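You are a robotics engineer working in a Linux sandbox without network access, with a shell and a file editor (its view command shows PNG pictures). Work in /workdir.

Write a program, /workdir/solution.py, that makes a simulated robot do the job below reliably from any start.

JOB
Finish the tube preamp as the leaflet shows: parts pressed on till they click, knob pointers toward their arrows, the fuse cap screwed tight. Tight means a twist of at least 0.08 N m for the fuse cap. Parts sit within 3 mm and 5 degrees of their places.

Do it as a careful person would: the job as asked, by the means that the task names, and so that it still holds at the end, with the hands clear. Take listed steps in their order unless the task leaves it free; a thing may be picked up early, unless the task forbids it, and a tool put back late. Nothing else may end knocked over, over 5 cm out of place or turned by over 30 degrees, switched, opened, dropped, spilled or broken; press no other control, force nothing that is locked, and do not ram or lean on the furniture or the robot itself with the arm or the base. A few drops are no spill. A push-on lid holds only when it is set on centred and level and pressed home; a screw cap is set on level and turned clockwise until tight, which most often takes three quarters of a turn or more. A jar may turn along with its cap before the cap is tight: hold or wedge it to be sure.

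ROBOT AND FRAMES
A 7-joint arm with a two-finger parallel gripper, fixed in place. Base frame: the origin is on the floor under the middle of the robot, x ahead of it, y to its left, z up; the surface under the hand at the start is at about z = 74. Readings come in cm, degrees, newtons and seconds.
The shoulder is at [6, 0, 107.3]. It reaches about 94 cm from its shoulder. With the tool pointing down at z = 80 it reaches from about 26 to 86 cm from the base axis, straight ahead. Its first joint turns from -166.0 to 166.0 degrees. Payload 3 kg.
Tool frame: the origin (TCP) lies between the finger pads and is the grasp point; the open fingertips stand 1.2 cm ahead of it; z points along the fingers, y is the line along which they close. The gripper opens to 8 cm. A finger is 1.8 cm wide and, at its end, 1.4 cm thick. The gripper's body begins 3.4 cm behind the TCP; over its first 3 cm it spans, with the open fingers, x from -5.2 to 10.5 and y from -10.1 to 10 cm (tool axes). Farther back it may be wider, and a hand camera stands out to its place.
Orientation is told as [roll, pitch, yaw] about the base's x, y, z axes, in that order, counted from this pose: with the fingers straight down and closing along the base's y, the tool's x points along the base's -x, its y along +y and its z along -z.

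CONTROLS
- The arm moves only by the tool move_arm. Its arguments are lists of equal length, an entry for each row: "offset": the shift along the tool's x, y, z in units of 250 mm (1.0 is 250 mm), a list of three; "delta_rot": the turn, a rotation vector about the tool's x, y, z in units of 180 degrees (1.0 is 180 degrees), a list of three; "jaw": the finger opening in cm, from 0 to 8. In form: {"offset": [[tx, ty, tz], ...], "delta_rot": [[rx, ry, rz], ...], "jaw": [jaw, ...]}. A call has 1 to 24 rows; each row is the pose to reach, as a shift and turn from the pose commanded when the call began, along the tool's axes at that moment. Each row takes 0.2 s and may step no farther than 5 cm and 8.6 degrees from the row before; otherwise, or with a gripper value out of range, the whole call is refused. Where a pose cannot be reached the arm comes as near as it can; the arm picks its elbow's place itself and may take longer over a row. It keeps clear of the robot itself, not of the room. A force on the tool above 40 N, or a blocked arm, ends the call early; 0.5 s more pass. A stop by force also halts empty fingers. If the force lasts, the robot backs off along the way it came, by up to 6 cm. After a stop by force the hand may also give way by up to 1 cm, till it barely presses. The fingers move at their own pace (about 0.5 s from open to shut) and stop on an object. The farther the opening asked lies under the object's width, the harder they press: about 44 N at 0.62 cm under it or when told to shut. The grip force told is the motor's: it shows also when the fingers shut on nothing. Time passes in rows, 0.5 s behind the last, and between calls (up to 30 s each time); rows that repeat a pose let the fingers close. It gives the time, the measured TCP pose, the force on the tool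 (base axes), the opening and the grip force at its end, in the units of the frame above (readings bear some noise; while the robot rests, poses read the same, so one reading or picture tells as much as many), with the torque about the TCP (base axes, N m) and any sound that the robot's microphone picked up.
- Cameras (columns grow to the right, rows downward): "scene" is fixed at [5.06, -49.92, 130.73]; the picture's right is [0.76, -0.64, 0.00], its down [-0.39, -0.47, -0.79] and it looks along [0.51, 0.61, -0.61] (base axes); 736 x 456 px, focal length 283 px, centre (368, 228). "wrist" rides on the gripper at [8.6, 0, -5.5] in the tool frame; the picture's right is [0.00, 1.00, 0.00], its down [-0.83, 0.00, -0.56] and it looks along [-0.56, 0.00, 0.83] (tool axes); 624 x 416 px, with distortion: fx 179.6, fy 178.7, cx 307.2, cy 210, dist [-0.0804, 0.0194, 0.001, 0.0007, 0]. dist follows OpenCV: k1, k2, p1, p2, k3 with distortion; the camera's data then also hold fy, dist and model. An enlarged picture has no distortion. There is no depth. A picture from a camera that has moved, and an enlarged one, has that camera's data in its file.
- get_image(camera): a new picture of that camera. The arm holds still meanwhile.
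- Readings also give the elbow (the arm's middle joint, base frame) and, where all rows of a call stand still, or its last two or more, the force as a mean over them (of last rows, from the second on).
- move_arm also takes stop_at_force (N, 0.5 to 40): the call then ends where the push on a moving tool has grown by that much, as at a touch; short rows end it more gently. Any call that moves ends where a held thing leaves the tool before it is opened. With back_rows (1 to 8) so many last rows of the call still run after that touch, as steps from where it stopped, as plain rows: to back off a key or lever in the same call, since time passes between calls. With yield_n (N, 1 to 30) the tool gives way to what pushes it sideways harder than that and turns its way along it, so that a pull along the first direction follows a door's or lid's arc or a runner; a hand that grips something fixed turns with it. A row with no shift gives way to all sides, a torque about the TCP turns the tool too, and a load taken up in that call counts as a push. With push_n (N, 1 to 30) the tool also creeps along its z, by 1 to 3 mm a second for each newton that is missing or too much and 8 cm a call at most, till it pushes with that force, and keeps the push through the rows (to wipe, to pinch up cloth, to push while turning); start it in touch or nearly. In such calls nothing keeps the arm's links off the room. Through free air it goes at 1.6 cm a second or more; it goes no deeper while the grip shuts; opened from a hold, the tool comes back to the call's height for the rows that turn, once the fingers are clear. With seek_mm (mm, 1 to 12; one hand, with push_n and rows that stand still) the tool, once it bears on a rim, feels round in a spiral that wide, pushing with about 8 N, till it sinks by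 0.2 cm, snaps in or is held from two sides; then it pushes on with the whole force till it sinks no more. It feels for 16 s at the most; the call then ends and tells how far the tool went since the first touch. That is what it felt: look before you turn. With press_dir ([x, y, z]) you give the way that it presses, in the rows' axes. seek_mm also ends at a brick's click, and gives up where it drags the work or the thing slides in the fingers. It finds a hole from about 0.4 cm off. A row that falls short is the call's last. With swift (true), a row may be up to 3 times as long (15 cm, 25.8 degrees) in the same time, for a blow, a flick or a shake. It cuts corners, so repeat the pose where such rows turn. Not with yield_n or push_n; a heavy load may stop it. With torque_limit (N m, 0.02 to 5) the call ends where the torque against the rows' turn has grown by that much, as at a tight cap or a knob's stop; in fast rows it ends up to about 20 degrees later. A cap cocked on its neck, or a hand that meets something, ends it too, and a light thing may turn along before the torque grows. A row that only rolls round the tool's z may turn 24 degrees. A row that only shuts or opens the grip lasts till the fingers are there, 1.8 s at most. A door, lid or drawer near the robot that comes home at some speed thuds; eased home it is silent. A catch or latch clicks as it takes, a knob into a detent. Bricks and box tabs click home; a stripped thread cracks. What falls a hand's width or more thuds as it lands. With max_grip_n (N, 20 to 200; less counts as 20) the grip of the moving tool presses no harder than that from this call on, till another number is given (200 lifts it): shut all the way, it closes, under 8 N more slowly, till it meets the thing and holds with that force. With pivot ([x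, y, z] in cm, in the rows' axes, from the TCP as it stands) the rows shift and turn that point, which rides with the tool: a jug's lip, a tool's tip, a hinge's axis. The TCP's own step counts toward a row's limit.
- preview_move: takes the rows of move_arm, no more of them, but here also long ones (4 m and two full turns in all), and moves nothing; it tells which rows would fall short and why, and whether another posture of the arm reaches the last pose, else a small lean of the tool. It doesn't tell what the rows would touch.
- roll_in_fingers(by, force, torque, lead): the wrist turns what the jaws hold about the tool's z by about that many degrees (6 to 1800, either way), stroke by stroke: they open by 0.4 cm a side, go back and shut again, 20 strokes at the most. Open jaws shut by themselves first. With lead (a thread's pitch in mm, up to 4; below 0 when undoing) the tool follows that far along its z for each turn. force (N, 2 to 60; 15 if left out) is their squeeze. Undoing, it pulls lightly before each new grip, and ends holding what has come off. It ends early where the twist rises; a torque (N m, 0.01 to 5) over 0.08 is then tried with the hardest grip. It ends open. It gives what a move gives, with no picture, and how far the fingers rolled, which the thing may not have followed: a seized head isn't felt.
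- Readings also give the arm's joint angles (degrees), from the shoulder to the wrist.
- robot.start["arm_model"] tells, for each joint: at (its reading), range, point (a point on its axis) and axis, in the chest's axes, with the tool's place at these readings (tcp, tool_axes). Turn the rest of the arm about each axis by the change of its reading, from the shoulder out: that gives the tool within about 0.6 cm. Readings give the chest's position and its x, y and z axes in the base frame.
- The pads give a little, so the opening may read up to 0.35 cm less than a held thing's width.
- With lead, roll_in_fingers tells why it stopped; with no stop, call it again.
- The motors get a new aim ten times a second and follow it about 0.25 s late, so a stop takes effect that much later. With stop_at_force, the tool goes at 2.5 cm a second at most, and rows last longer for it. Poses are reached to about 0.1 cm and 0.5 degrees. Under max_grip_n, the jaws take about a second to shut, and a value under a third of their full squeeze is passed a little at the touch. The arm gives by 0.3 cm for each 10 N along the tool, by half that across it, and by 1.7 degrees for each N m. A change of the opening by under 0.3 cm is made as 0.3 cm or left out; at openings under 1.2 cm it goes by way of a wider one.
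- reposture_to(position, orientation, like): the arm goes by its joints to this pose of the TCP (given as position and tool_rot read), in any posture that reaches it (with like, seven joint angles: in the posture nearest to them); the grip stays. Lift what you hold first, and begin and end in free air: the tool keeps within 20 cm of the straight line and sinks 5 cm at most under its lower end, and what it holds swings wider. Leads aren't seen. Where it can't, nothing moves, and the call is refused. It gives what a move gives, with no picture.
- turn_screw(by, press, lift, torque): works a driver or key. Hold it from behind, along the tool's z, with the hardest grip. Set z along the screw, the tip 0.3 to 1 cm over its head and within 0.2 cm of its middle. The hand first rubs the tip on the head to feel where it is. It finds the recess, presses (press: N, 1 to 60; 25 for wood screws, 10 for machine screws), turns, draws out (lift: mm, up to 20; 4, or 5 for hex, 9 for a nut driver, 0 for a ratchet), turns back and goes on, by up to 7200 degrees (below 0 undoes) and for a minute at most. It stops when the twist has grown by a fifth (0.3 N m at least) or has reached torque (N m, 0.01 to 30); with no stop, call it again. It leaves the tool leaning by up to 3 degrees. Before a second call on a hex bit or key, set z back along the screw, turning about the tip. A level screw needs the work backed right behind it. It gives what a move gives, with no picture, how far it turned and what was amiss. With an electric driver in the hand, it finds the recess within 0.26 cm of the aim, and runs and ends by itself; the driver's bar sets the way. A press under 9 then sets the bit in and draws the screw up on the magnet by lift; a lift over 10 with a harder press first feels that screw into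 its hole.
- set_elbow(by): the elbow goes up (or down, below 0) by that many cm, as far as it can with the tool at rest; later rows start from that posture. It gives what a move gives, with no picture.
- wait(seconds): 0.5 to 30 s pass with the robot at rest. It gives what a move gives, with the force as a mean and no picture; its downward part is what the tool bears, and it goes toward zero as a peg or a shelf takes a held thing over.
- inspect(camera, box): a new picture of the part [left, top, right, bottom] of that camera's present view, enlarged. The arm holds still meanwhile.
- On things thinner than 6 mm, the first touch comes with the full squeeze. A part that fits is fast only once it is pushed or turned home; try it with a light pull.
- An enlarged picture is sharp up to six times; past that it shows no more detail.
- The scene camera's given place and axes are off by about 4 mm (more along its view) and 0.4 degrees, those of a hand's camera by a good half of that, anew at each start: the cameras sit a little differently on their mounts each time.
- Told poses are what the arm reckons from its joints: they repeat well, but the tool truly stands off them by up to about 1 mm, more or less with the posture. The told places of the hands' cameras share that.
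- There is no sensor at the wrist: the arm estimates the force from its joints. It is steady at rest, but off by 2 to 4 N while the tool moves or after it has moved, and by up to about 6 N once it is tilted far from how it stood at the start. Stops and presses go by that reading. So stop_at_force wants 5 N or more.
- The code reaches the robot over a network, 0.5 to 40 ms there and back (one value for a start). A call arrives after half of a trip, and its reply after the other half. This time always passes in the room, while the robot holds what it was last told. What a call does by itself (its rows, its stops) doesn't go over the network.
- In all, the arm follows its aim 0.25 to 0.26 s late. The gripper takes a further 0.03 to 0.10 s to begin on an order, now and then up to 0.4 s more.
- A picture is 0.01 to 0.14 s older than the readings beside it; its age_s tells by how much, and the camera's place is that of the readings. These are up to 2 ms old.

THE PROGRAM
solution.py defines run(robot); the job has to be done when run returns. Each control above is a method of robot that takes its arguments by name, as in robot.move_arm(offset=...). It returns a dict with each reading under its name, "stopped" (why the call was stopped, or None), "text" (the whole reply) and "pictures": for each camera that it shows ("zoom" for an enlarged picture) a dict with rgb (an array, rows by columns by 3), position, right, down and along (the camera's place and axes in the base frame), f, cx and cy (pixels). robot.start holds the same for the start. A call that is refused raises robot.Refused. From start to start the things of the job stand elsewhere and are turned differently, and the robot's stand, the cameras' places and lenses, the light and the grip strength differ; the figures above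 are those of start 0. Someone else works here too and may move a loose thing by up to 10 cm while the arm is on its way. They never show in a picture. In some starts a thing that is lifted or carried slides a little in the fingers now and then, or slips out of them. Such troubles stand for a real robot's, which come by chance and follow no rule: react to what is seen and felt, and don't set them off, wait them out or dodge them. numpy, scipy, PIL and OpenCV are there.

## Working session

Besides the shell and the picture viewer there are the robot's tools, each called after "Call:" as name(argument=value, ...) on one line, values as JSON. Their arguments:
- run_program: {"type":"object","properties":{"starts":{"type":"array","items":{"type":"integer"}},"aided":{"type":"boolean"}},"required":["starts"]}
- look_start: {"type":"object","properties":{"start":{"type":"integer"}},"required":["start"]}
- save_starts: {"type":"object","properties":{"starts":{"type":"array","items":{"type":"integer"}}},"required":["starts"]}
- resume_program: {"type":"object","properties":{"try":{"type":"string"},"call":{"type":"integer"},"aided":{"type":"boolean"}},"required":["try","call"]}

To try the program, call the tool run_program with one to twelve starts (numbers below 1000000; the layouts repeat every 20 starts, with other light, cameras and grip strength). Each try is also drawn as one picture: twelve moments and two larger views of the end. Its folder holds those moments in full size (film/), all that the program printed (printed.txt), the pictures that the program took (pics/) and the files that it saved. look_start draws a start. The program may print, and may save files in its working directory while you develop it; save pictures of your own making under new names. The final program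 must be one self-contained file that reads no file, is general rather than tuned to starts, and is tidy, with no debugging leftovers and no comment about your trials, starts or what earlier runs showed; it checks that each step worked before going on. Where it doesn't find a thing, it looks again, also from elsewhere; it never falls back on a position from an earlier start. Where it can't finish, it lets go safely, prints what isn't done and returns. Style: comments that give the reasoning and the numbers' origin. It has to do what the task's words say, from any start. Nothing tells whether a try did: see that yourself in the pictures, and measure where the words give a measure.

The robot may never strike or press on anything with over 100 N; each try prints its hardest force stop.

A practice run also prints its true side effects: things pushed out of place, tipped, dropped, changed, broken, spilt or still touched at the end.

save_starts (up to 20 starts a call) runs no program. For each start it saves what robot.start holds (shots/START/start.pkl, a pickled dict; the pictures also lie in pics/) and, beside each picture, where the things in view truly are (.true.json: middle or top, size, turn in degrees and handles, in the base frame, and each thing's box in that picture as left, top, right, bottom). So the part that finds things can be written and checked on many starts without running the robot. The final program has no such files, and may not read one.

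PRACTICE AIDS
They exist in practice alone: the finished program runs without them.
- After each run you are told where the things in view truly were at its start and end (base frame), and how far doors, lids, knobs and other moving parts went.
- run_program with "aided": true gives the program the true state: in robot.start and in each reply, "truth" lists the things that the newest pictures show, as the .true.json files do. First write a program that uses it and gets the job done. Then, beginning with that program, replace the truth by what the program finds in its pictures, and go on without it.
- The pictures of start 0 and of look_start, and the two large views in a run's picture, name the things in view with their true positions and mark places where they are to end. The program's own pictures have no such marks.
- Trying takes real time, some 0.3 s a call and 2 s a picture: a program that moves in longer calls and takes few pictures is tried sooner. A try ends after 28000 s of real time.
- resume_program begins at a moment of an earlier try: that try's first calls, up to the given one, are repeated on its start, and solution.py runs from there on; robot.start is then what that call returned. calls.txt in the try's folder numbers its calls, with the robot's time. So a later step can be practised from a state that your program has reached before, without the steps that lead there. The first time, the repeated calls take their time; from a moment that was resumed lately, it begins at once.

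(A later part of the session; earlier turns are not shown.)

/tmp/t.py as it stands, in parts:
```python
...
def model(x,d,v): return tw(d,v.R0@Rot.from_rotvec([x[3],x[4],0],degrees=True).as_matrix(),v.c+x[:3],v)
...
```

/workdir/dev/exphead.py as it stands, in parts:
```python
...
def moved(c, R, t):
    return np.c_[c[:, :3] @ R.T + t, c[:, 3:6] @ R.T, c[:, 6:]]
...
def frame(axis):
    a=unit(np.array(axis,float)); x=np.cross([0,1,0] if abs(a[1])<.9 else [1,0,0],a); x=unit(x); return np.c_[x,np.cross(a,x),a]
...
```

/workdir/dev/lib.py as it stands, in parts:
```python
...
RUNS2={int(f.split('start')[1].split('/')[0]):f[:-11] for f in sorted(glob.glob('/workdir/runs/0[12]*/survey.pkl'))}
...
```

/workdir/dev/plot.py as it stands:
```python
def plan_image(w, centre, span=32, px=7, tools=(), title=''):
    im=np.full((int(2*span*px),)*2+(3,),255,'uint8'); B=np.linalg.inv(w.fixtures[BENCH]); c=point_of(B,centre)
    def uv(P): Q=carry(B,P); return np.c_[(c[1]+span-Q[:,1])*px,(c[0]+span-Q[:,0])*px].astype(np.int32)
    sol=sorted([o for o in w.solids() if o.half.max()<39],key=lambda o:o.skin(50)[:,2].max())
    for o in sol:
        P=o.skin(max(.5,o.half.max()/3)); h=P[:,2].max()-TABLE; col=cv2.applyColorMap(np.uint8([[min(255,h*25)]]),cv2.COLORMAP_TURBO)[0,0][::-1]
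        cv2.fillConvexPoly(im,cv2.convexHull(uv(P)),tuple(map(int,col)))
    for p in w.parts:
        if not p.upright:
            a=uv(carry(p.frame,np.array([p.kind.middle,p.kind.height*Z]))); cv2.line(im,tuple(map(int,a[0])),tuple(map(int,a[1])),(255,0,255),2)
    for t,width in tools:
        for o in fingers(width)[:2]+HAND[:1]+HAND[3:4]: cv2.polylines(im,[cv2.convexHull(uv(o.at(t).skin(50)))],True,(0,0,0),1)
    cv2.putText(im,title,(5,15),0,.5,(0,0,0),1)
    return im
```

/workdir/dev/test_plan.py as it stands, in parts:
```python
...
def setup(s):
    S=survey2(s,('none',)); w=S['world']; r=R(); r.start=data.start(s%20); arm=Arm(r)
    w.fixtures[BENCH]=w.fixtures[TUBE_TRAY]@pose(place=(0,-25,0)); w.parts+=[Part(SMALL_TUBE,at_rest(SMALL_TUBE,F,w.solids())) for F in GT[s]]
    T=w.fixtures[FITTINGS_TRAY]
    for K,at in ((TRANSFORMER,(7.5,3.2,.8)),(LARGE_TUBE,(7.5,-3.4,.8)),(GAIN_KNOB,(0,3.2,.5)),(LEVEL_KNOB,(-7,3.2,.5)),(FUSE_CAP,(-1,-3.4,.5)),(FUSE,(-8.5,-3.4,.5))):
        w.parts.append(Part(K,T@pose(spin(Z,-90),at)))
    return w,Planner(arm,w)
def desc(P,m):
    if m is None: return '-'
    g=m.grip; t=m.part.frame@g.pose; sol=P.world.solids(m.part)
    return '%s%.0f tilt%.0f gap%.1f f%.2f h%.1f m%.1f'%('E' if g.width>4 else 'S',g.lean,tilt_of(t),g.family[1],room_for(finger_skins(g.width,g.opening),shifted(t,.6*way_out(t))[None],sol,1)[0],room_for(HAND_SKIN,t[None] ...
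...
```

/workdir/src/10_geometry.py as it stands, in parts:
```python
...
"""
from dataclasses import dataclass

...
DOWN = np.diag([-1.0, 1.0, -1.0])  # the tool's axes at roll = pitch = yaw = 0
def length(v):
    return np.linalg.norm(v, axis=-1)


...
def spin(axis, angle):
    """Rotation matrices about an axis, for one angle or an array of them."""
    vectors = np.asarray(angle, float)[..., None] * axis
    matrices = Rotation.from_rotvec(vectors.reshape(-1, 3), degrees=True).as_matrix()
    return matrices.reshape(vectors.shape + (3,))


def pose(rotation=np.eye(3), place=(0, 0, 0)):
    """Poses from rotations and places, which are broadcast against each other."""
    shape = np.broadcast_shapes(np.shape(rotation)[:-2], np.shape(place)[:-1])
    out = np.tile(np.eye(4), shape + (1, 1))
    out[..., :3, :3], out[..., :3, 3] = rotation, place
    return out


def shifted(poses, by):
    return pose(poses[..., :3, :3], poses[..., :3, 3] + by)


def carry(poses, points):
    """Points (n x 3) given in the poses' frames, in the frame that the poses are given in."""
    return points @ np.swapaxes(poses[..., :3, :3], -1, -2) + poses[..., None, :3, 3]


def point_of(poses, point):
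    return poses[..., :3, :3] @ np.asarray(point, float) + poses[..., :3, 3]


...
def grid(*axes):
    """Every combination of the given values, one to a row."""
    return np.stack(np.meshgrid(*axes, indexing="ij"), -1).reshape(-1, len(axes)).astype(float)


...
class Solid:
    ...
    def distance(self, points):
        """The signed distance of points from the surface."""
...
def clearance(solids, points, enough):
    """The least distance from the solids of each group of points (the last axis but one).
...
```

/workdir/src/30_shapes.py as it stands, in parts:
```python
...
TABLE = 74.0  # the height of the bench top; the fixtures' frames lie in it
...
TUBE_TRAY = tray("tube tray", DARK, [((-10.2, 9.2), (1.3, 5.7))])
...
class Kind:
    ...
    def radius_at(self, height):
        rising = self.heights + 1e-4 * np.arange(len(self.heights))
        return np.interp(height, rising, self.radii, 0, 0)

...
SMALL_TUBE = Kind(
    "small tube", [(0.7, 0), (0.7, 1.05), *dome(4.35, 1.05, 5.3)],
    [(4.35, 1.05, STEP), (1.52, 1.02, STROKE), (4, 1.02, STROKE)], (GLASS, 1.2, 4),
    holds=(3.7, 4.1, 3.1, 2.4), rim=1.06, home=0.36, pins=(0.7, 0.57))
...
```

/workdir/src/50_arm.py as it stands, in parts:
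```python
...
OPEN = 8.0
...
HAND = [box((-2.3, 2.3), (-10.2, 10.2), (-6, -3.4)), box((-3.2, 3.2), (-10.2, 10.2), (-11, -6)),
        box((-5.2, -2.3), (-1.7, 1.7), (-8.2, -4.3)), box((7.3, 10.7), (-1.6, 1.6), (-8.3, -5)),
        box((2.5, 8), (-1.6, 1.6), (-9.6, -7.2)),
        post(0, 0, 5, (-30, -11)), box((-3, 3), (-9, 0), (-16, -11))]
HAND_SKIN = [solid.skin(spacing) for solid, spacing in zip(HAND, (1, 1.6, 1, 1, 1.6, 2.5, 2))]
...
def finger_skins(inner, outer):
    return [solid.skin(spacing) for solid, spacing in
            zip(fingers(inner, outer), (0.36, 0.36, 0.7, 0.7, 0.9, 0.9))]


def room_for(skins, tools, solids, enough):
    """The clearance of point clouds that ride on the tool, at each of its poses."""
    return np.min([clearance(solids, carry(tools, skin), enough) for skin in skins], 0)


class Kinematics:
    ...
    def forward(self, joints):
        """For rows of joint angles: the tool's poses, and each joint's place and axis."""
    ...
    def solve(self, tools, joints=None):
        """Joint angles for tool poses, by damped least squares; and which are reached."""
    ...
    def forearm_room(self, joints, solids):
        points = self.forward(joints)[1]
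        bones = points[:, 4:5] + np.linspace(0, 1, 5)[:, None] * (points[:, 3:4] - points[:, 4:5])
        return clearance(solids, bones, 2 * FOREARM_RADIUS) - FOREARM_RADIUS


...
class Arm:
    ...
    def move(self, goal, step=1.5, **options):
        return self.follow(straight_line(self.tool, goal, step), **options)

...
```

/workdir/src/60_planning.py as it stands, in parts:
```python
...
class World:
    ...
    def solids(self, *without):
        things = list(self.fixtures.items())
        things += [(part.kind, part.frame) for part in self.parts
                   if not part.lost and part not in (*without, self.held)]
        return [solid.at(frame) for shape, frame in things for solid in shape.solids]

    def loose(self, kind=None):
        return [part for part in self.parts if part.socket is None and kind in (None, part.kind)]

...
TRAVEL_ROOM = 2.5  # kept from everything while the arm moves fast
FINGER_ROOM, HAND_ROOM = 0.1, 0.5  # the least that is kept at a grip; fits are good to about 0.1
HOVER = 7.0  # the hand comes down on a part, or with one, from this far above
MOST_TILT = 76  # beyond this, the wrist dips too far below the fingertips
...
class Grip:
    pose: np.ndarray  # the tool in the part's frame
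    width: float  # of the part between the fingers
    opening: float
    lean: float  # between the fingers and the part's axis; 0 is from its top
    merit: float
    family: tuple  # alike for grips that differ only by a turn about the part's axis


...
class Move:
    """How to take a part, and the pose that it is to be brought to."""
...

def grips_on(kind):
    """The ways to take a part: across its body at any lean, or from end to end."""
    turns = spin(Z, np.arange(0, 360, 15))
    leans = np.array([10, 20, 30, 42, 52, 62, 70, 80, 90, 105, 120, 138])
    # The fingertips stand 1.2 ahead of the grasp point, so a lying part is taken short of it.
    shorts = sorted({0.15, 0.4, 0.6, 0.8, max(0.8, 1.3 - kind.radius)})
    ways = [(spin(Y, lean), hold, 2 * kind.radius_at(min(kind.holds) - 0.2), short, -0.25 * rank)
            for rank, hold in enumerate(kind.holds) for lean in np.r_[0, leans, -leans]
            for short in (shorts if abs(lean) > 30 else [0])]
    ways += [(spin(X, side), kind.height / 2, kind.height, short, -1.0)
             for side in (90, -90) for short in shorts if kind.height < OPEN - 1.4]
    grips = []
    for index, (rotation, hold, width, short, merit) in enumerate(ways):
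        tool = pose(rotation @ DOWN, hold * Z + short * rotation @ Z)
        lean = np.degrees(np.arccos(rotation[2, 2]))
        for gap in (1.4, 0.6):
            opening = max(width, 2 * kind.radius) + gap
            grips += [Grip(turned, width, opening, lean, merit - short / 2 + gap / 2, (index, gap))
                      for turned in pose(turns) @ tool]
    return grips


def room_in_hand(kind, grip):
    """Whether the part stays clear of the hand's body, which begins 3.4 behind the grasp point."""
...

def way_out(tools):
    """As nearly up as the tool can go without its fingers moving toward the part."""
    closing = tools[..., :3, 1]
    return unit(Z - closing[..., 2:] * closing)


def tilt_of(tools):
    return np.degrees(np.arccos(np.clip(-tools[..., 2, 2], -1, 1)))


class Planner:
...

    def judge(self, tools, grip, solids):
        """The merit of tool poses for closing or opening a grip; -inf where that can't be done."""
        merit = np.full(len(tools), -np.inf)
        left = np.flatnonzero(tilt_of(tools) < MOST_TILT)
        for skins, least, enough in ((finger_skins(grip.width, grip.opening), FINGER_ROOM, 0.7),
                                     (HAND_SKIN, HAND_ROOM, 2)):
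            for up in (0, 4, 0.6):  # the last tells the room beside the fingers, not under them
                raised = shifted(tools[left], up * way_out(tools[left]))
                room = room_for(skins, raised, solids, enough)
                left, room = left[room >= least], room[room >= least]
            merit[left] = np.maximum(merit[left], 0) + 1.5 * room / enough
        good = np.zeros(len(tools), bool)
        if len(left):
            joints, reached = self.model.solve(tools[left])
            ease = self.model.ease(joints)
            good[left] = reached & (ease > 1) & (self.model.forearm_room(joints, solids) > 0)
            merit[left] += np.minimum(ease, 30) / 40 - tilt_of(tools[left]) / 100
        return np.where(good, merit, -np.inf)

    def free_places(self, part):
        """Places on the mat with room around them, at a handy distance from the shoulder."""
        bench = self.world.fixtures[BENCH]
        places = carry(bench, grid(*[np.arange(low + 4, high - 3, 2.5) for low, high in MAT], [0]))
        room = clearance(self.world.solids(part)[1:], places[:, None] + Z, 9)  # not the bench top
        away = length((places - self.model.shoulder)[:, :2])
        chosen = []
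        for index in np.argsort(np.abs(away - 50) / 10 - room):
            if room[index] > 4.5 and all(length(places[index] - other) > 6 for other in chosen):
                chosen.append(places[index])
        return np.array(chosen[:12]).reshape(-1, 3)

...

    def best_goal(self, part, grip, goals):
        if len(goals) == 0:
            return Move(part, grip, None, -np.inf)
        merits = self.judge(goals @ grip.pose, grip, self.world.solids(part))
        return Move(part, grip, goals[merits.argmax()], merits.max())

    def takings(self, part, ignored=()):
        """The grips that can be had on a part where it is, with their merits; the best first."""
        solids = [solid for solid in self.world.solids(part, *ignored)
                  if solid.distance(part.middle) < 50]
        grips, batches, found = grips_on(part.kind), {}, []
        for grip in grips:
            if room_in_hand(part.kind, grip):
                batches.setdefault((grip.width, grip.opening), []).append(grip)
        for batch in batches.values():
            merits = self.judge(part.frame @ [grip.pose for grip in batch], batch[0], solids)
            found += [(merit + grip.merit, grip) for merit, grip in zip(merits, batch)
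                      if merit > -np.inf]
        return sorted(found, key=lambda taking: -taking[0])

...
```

View /tmp/a.png

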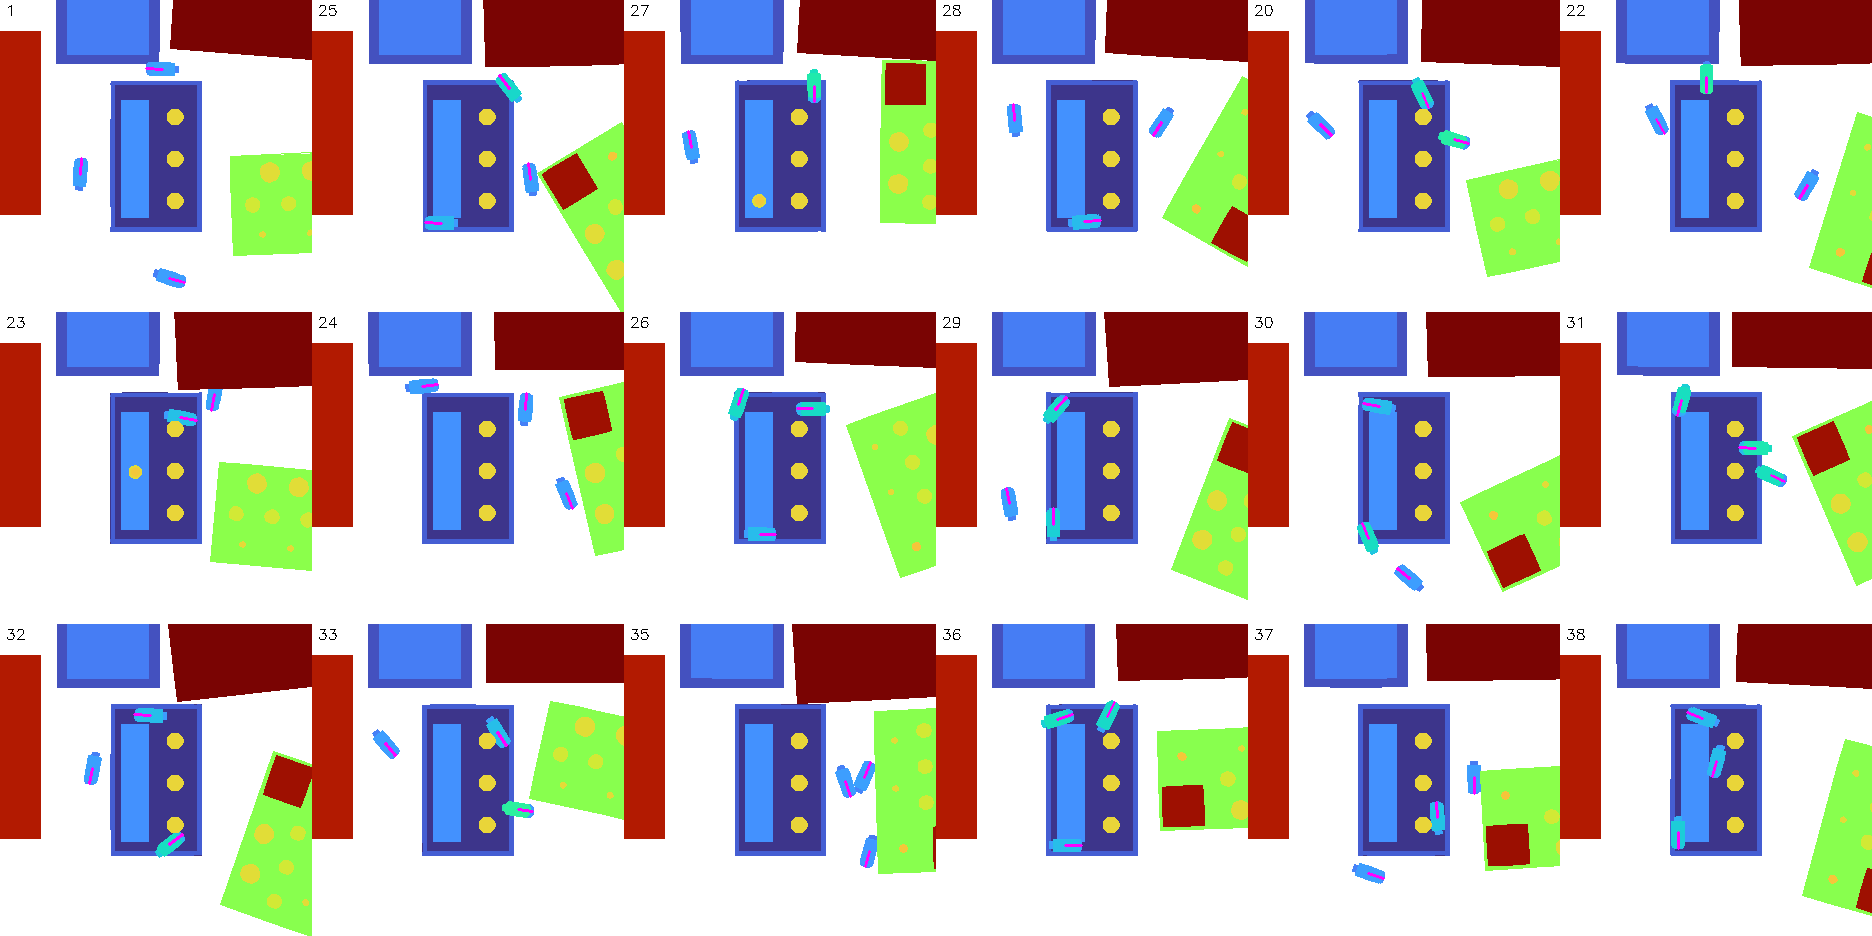

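```bash
cd /workdir && cat > /tmp/t11.py <<'EOF'
exec(open('/workdir/dev/test_plan.py').read().split("if __name__")[0])
K=SMALL_TUBE
def tools_of(p,fam,v,flip):
    # v: hold, lean(dev from 90), roll, skew, short, side shift
    hold,lean,roll,skew,short,side=v.T
    base=spin(Y,-90.)@DOWN   # approach from -x
    if fam=='E':
        R=spin(Z,roll)@spin(Y,lean*.4)@base@spin(Z,90.+180*flip+skew*.4); at=np.c_[0*hold,side*.5,0*hold+K.height/2]
    else:
        R=spin(Z,roll*.7)@spin(Y,lean)@base@spin(Z,180.*flip+(skew if fam=='K' else 0*skew)); at=np.c_[0*hold,0*hold,hold]
    return p.frame@pose(R,at-short[:,None]*R[:,:,2])
lo=np.array([1.2,-40,-40,-35,.3,-1]); hi=np.array([4.2,40,40,35,.9,1])
def best(P,p,fam,sol,rng):
    out=(-9,None)
    for flip in (0,1):
        m,sd=(lo+hi)/2,(hi-lo)/2.5
        for it in range(6):
            v=np.clip(m+sd*rng.normal(size=(300 if it==0 else 100,6)),lo,hi); T=tools_of(p,fam,v,flip)
            w=5.3 if fam=='E' else 2.1
            if fam=='K':
                f=np.zeros(len(T)); sk=np.radians(np.abs(v[:,3])); ww=2.1/np.cos(sk)+1.8*np.tan(sk)
                for b in np.unique(np.round(ww*2)/2): i=np.round(ww*2)/2==b; f[i]=room_for(finger_skins(w,b+.5),T[i],sol,1)
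            else: f=room_for(finger_skins(w,w+.5),T,sol,1)
            h=room_for(HAND_SKIN,T,sol,2); q,ok=P.model.solve(T); err=length(P.model.forward(q)[0][:,:3,3]-T[:,:3,3])
            sc=np.minimum(f,h/2)-np.where(ok,0,.5+err)
            i=np.argsort(-sc)[:15]; m,sd=v[i].mean(0),v[i].std(0)*1.2+(hi-lo)*.01
            if sc[i[0]]>out[0]: out=(sc[i[0]],v[i[0]])
    return out
def job(s):
    w,P=setup(s); rng=np.random.default_rng(0); out=[]
    for p in w.loose(K):
        if p.upright: continue
        o=''
        for sol in (w.solids(p),w.solids(*w.parts)):
            o+=' '.join('%s%5.2f'%(fam,best(P,p,fam,sol,rng)[0]) for fam in 'SKE')+'  |  '
        out.append(o+str(point_of(np.linalg.inv(w.fixtures[TUBE_TRAY]),p.middle)))
    return s,out
with mp.Pool(2) as pl:
    for s,o in pl.imap(job,list(RUNS2)): print(s,'\t'+'\n\t'.join(o))
EOF
time OMP_NUM_THREADS=1 python3 /tmp/t11.py
```

```text
1 	S 0.75 K 0.73 E 0.74  |  S 0.75 K 0.75 E 0.75  |  [-20.34  -2.27   1.05]
	S-0.25 K-0.28 E 0.76  |  S-0.25 K-0.27 E 0.76  |  [-3.01 12.65  1.08]
	S-0.40 K-0.27 E-0.00  |  S-0.26 K-0.23 E 0.38  |  [14.48 -1.08  1.09]
25 	S-0.21 K 0.05 E 0.08  |  S-0.20 K 0.01 E 0.08  |  [-11.17   4.43   1.49]
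	S 0.53 K 0.50 E-0.96  |  S 0.56 K 0.78 E-0.47  |  [11.31 -6.89  2.02]
	S-0.69 K-0.38 E 0.03  |  S-0.67 K-0.22 E 0.25  |  [ -3.94 -10.46   1.07]
27 	S 0.87 K 0.82 E 0.43  |  S 0.89 K 1.00 E 0.90  |  [11.66 -5.71  2.06]
	S-0.44 K-0.44 E 0.51  |  S-0.44 K-0.43 E 0.55  |  [ 1.48 14.8   1.07]
28 	S 0.12 K 0.07 E 0.14  |  S 0.24 K 0.24 E 0.31  |  [-10.97   1.22   1.49]
	S-0.30 K-0.29 E 0.74  |  S-0.30 K-0.30 E 0.74  |  [ 5.99 12.84  1.05]
	S 0.47 K 0.57 E 0.72  |  S 0.50 K 0.57 E 0.77  |  [  5.64 -11.65   1.08]
20 	S 0.92 K 0.89 E 0.58  |  S 1.00 K 1.00 E 0.86  |  [ 2.68 -8.4   1.92]
	S 0.13 K 0.60 E 0.08  |  S 0.12 K 0.62 E 0.08  |  [ 5.2  13.91  1.06]
	S 0.68 K 0.69 E 0.37  |  S 0.76 K 0.80 E 0.72  |  [10.38 -3.01  1.88]
22 	S 0.40 K 0.49 E 0.71  |  S 0.52 K 0.50 E 0.75  |  [ -4.84 -15.23   1.07]
	S 0.60 K 0.70 E-0.92  |  S 1.00 K 1.00 E-0.92  |  [13.06  1.55  1.94]
	S 0.05 K 0.40 E 0.35  |  S 0.09 K 0.49 E 0.32  |  [6.14 9.93 1.07]
23 	S-0.11 K 0.16 E 0.15  |  S 0.49 K 0.50 E 0.40  |  [ 8.4  -4.08  1.57]
	S 0.60 K 0.56 E-0.32  |  S 0.62 K 0.56 E-0.32  |  [12.23 -9.78  1.11]
24 	S-0.15 K-0.15 E 0.62  |  S-0.15 K-0.15 E 0.59  |  [ -4.23 -16.36   1.06]
	S 0.07 K 0.10 E 0.44  |  S 0.07 K 0.08 E 0.48  |  [13.6   7.66  1.07]
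	S-0.34 K-0.18 E 0.70  |  S-0.34 K-0.22 E 0.73  |  [ 9.77 -9.58  1.06]
26 	S-0.19 K-0.20 E 0.22  |  S-0.19 K-0.20 E 0.35  |  [-11.04   3.32   1.52]
	S 0.52 K 0.59 E 0.67  |  S 0.63 K 0.65 E 0.83  |  [ 9.87 -5.48  1.84]
	S 0.56 K 0.70 E 0.87  |  S 0.70 K 0.71 E 0.81  |  [10.59  6.9   2.1 ]
29 	S 0.08 K 0.48 E 0.48  |  S 0.07 K 0.47 E 0.47  |  [-9.44  6.44  1.89]
	S-0.05 K 0.48 E 0.63  |  S-0.05 K 0.45 E 0.64  |  [-5.99 13.75  1.07]
	S 0.02 K 0.04 E 0.60  |  S 0.03 K 0.25 E 0.62  |  [9.72 6.02 1.79]
30 	S 0.88 K 0.89 E 1.00  |  S 0.88 K 0.88 E 1.00  |  [-11.67   5.91   2.11]
	S-0.81 K-0.25 E-0.40  |  S-0.78 K-0.24 E-0.12  |  [10.28  4.16  1.49]
	S 0.75 K 0.74 E 0.75  |  S 0.75 K 0.74 E 0.75  |  [-18.42  -0.93   1.05]
31 	S 0.25 K 0.28 E-0.16  |  S 0.83 K 0.84 E 0.18  |  [ 3.3  -6.55  2.03]
	S-0.18 K 0.28 E-0.17  |  S 0.37 K 0.32 E-0.05  |  [11.27  5.68  1.78]
	S 0.17 K 0.48 E 0.08  |  S 0.54 K 0.99 E 0.46  |  [-1.31 -9.18  1.67]
32 	S 0.50 K 0.62 E 0.36  |  S 0.72 K 0.87 E 0.76  |  [-10.8   -2.33   1.88]
	S-0.00 K-0.02 E 0.61  |  S-0.01 K 0.08 E 0.60  |  [ 1.93 10.52  1.07]
	S-0.14 K-0.18 E 0.04  |  S 0.09 K 0.08 E 0.44  |  [10.75  0.87  1.55]
33 	S-0.08 K 0.67 E 0.32  |  S-0.07 K 0.57 E 0.29  |  [ 6.03 13.72  1.05]
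	S 0.70 K 0.81 E 0.57  |  S 1.00 K 1.00 E 0.74  |  [-4.92 -8.36  1.95]
	S-0.38 K-0.00 E 0.03  |  S 0.46 K 0.46 E 0.38  |  [ 7.99 -4.95  1.56]
35 	S-0.81 K-0.25 E 0.20  |  S-0.23 K-0.02 E 0.49  |  [  0.45 -14.07   1.08]
	S-0.19 K-0.03 E 0.61  |  S 0.49 K 0.45 E 0.73  |  [ -0.21 -10.92   1.06]
	S-0.73 K-0.47 E 0.44  |  S-0.73 K-0.48 E 0.45  |  [-11.9  -14.9    0.94]
36 	S-0.23 K 0.02 E 0.13  |  S-0.21 K-0.04 E 0.13  |  [-10.9    4.42   1.54]
	S 0.40 K 0.74 E 0.80  |  S 0.40 K 0.74 E 0.88  |  [10.12  5.75  1.91]
	S 0.65 K 0.64 E 0.44  |  S 0.64 K 0.70 E 0.85  |  [10.56 -2.62  1.85]
37 	S-0.49 K 0.06 E 0.38  |  S-0.48 K 0.28 E 0.48  |  [  0.45 -11.72   1.01]
	S 0.63 K 0.67 E 0.76  |  S 0.63 K 0.66 E 0.76  |  [-15.52   5.88   1.06]
	S-0.00 K-0.05 E 0.15  |  S 0.32 K 0.37 E 0.78  |  [-6.33 -5.59  1.6 ]
38 	S-0.01 K 0.06 E 0.42  |  S-0.01 K 0.07 E 0.41  |  [-8.82  6.31  1.83]
	S-0.29 K-0.35 E-0.12  |  S-0.27 K-0.11 E 0.39  |  [10.33  2.18  1.5 ]
	S-0.19 K-0.18 E 0.40  |  S-0.08 K-0.11 E 0.69  |  [ 3.1  -0.14  1.51]
real	3m10.743s
user	5m38.288s
sys	0m19.488s
```

```bash
cd /workdir
python3 - <<'EOF'
import re
f='/workdir/src/60_planning.py'; s=open(f).read()
a=s.index('def grips_on(kind):'); b=s.index('def way_out(tools):')
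s=s[:a]+'''def grips_on(kind):
    """The ways to take a part, but for turns about its axis: across at any lean, or by its ends."""
    # The fingertips stand 1.2 ahead of the grasp point, so a lying part is taken short of it.
    shorts = sorted({0.3, 0.55, 0.75, 0.9, max(0.9, 1.35 - kind.radius)})
    leans = np.array([10, 20, 30, 42, 52, 62, 70, 80, 90, 105, 120, 138])
    ways = [(spin(Y, lean), hold * Z, short, 2 * kind.radius_at(min(kind.holds) - 0.2), -0.25 * rank)
            for rank, hold in enumerate(kind.holds) for lean in np.r_[0, leans, -leans]
            for short in (shorts if abs(lean) > 30 else [0])]
    ways += [(spin(X, side), kind.middle + aside * X, short, kind.height, -1 - abs(aside))
             for side in (90, -90) for short in shorts for aside in (0, -0.3, 0.3, -0.55, 0.55)
             if kind.height < OPEN - 1.4]
    grips = []
    for rotation, place, short, width, merit in ways:
        tool = pose(rotation @ DOWN, place + short * rotation @ Z)
        # The part must stay clear of the hand's body.
        if clearance(HAND[:3], carry(np.linalg.inv(tool), kind.skin), 1) > 0.3:
            lean = np.degrees(np.arccos(rotation[2, 2]))
            grips += [Grip(tool, width, max(width, 2 * kind.radius) + gap, lean,
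                           merit - 1.2 * short ** 2 + gap / 2) for gap in (1.4, 0.6)]
    return grips


'''+s[b:]
s=s.replace('''    merit: float
    family: tuple  # alike for grips that differ only by a turn about the part's axis
''','''    merit: float
''')
a=s.index('    def takings(self')
s=s[:a]+'''    def takings(self, part, ignored=(), slack=0.0):
        """The grips that can be had on a part where it is, each at its best turn; the best first.

        For a knob every turn is kept, since the turn decides whether its seat can be reached.
        """
        solids = [solid for solid in self.world.solids(part, *ignored)
                  if solid.distance(part.middle) < 50]
        turns = pose(spin(Z, np.arange(0, 360, 15 if part.upright else 5)))
        batches, found = {}, []
        for grip in grips_on(part.kind):
            if grip.lean < 35 or not part.upright:
                batches.setdefault((grip.width, grip.opening), []).append(grip)
        for batch in batches.values():
            poses = turns @ np.array([grip.pose for grip in batch])[:, None]
            merits = self.judge(part.frame @ poses.reshape(-1, 4, 4), batch[0], solids, slack)
            for grip, turned, merit in zip(batch, poses, merits.reshape(len(batch), -1)):
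                kept = np.argsort(-merit)[:None if part.kind.pointer else 1]
                found += [replace(grip, pose=turned[k], merit=grip.merit + merit[k])
                          for k in kept if merit[k] > -np.inf]
        return sorted(found, key=lambda grip: -grip.merit)

    def best_move(self, part, grips, goals_for):
        """The best pair of one of the grips and one of its goals, or None."""
        moves, solids = [], self.world.solids(part)
        for grip in grips:
            goals = goals_for(grip)
            merits = self.judge(goals @ grip.pose, grip, solids)
            if merits.max(initial=-np.inf) > -np.inf:
                moves.append(Move(part, grip, goals[merits.argmax()], grip.merit + merits.max()))
            if len(moves) == 12:
                break
        return max(moves, key=lambda move: move.merit, default=None)
'''
a=s.index('    def best_goal(self'); b=s.index('    def takings(self')
s=s[:a]+s[b:]
a=s.index('    def judge(self'); b=s.index('    def free_places(self')
s=s[:a]+'''    def judge(self, tools, grip, solids, slack=0.0):
        """The merit of tool poses for closing or opening a grip; -inf where that can't be done.

        `slack` is taken off the room that is asked for.
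        """
        merit = np.full(len(tools), -np.inf)
        left = np.flatnonzero(tilt_of(tools) < MOST_TILT)
        tips = grid((-0.9, 0.9), (grip.opening / 2 + 1.45) * np.array([-1, 1]), [1.2])
        left = left[carry(tools[left], tips)[..., 2].min(1) > TABLE]  # a quick first sieve
        merit[left] = 0
        for skins, least, enough in ((HAND_SKIN, HAND_ROOM, 2),
                                     (finger_skins(grip.width, grip.opening), FINGER_ROOM, 0.7)):
            rooms = np.zeros((0, len(left)))
            for up in (0, 0.6, 4):  # the second tells the room beside a finger, not under it
                raised = shifted(tools[left], up * way_out(tools[left]))
                rooms = np.vstack([rooms, room_for(skins, raised, solids, enough)])
                clear = rooms[-1] >= least - slack
                merit[left[~clear]] = -np.inf
                left, rooms = left[clear], rooms[:, clear]
            merit[left] += 3 * np.minimum(rooms.min(0) - least, 0.3) + rooms[1] / enough
        if len(left):
            joints, reached = self.model.solve(tools[left])
            ease = self.model.ease(joints)
            merit[left] += np.minimum(ease, 30) / 40 - tilt_of(tools[left]) / 100
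            merit[left[~reached | (ease < 1) | (self.model.forearm_room(joints, solids) < 0)]] = -np.inf
        return merit

'''+s[b:]
s=s.replace("FINGER_ROOM, HAND_ROOM = 0.1, 0.5","FINGER_ROOM, HAND_ROOM = 0.1, 0.3")
open(f,'w').write(s)
f='/workdir/src/10_geometry.py'; s=open(f).read()
s=s.replace("from dataclasses import dataclass","from dataclasses import dataclass, replace")
open(f,'w').write(s)
f='/workdir/dev/test_plan.py'; s=open(f).read()
a=s.index('def desc'); 
s=s[:a]+'''def dg(P,p,g,ign=()):
    t=p.frame@g.pose; sol=P.world.solids(p,*ign)
    return '%s%.0f tilt%.0f gap%.1f sh%.2f f%.2f h%.1f m%.1f'%('E' if g.width>4 else 'S',g.lean,tilt_of(t),g.opening-g.width,length(g.pose[:2,3]),room_for(finger_skins(g.width,g.opening),t[None],sol,1)[0],room_for(HAND_SKIN,t[None],sol,2)[0],g.merit)
def desc(P,m): return '-' if m is None else dg(P,m.part,m.grip)+' M%.1f'%m.merit
def job(s):
    w,P=setup(s); out=[]; t=time.time()
    for p in w.loose(SMALL_TUBE):
        if p.upright: out.append('upright'); continue
        T=P.takings(p); o=dg(P,p,T[0]) if T else '-'
        S=[g for g in T if g.lean<75]; o+=' ; stand '+(dg(P,p,S[0]) if S else '-')
        if not T or T[0].merit<2:
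            T=P.takings(p,w.parts,.2); o+=' ; alone '+(dg(P,p,T[0],w.parts) if T else '-')
        out.append(o)
    return s,out,time.time()-t
if __name__=='__main__':
  with mp.Pool(2) as pl:
    for s,o,t in pl.imap(job,[int(a) for a in sys.argv[1:]] or list(RUNS2)): print(s,'%.0fs'%t,'\\t'+'\\n\\t'.join(o))
'''
open(f,'w').write(s)
EOF
export OMP_NUM_THREADS=1; time python3 dev/test_plan.py
```

```text
1 6s 	S90 tilt0 gap1.4 sh0.55 f0.40 h1.6 m4.7 ; stand S70 tilt20 gap1.4 sh0.70 f0.32 h2.0 m4.1
	E90 tilt10 gap1.4 sh0.75 f0.41 h2.0 m3.3 ; stand -
	- ; stand - ; alone E90 tilt35 gap1.4 sh0.90 f0.24 h0.6 m1.5
25 15s 	- ; stand - ; alone E90 tilt0 gap1.4 sh1.05 f0.07 h2.0 m1.6
	- ; stand - ; alone -
	- ; stand - ; alone E90 tilt40 gap1.4 sh0.93 f0.45 h0.7 m2.0
27 4s 	upright
	S105 tilt0 gap1.4 sh0.53 f0.37 h1.6 m3.3 ; stand -
	E90 tilt35 gap1.4 sh0.93 f0.46 h1.3 m2.1 ; stand -
28 7s 	- ; stand - ; alone S90 tilt5 gap1.4 sh0.90 f0.17 h2.0 m2.8
	E90 tilt10 gap1.4 sh0.75 f0.44 h2.0 m3.5 ; stand -
	S90 tilt5 gap1.4 sh0.75 f0.34 h0.7 m2.9 ; stand -
20 6s 	S105 tilt14 gap1.4 sh0.72 f0.35 h1.1 m4.0 ; stand -
	- ; stand - ; alone S52 tilt38 gap0.6 sh0.71 f0.02 h0.2 m-0.7
	S105 tilt8 gap1.4 sh0.72 f0.38 h0.7 m2.5 ; stand -
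22 10s 	S90 tilt5 gap0.6 sh0.75 f0.38 h0.5 m3.2 ; stand -
	S52 tilt15 gap1.4 sh0.43 f0.51 h0.9 m3.7 ; stand S52 tilt15 gap1.4 sh0.43 f0.51 h0.9 m3.7
	- ; stand - ; alone -
23 7s 	- ; stand - ; alone S90 tilt5 gap1.4 sh0.75 f0.35 h0.7 m3.9
	upright
	S90 tilt10 gap1.4 sh0.90 f0.11 h2.0 m3.3 ; stand -
24 4s 	E90 tilt15 gap1.4 sh0.75 f0.36 h0.7 m2.9 ; stand -
	E90 tilt20 gap1.4 sh0.75 f0.30 h0.9 m2.3 ; stand -
	E90 tilt0 gap1.4 sh0.55 f0.38 h1.2 m2.9 ; stand -
26 16s 	- ; stand - ; alone E90 tilt5 gap1.4 sh1.05 f0.14 h2.0 m1.7
	E90 tilt13 gap1.4 sh0.90 f0.20 h0.5 m1.4 ; stand - ; alone S105 tilt8 gap1.4 sh0.87 f0.37 h1.3 m4.1
	E90 tilt1 gap1.4 sh0.55 f0.38 h1.4 m3.5 ; stand -
29 9s 	E90 tilt0 gap1.4 sh1.05 f0.41 h1.5 m2.4 ; stand -
	E90 tilt15 gap1.4 sh0.75 f0.36 h1.6 m3.1 ; stand -
	- ; stand - ; alone -
30 12s 	S105 tilt16 gap1.4 sh0.87 f0.43 h1.7 m3.4 ; stand -
	- ; stand - ; alone -
	S105 tilt15 gap1.4 sh0.72 f0.39 h2.0 m4.4 ; stand S70 tilt20 gap1.4 sh0.85 f0.19 h0.4 m1.3
31 12s 	- ; stand - ; alone S105 tilt1 gap1.4 sh0.53 f0.41 h2.0 m4.3
	- ; stand - ; alone S80 tilt25 gap1.4 sh0.89 f0.17 h2.0 m1.8
	- ; stand - ; alone S138 tilt30 gap1.4 sh0.60 f0.37 h0.7 m3.0
32 11s 	S120 tilt21 gap1.4 sh0.78 f0.31 h1.1 m2.8 ; stand -
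	E90 tilt15 gap1.4 sh0.93 f0.50 h0.7 m1.8 ; stand - ; alone E90 tilt15 gap1.4 sh0.75 f0.35 h2.0 m2.8
	- ; stand - ; alone E90 tilt25 gap1.4 sh0.90 f0.40 h2.0 m2.7
33 8s 	- ; stand - ; alone -
	S120 tilt3 gap1.4 sh0.65 f0.47 h0.6 m3.2 ; stand -
	- ; stand - ; alone S90 tilt5 gap1.4 sh0.90 f0.24 h1.7 m3.8
35 5s 	- ; stand - ; alone -
	E90 tilt0 gap1.4 sh0.90 f0.60 h0.6 m2.4 ; stand -
	- ; stand - ; alone E90 tilt10 gap0.6 sh1.05 f-0.09 h0.2 m-2.3
36 18s 	- ; stand - ; alone E90 tilt5 gap1.4 sh1.05 f0.14 h2.0 m1.5
	E90 tilt10 gap0.6 sh0.93 f0.12 h1.3 m0.9 ; stand - ; alone E90 tilt22 gap1.4 sh0.90 f-0.09 h1.8 m1.1
	S80 tilt2 gap1.4 sh0.74 f0.42 h0.9 m4.1 ; stand S70 tilt12 gap1.4 sh0.85 f0.44 h1.3 m4.0
37 8s 	E90 tilt10 gap1.4 sh1.05 f0.37 h0.4 m1.2 ; stand - ; alone E90 tilt30 gap1.4 sh0.90 f0.20 h1.6 m1.7
	E90 tilt0 gap1.4 sh0.55 f0.39 h2.0 m3.8 ; stand S70 tilt21 gap0.6 sh0.85 f0.15 h1.0 m1.5
	E90 tilt25 gap0.6 sh0.90 f0.28 h0.3 m0.4 ; stand - ; alone S80 tilt12 gap1.4 sh0.89 f0.13 h1.1 m3.0
38 18s 	E90 tilt1 gap1.4 sh1.05 f0.29 h1.4 m1.9 ; stand - ; alone E90 tilt5 gap1.4 sh0.93 f0.27 h2.0 m2.1
	- ; stand - ; alone E90 tilt30 gap0.6 sh0.90 f0.19 h1.5 m1.6
	- ; stand - ; alone E90 tilt1 gap1.4 sh0.63 f-0.07 h2.0 m1.1
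real	1m34.305s
user	2m41.804s
sys	0m11.409s
```

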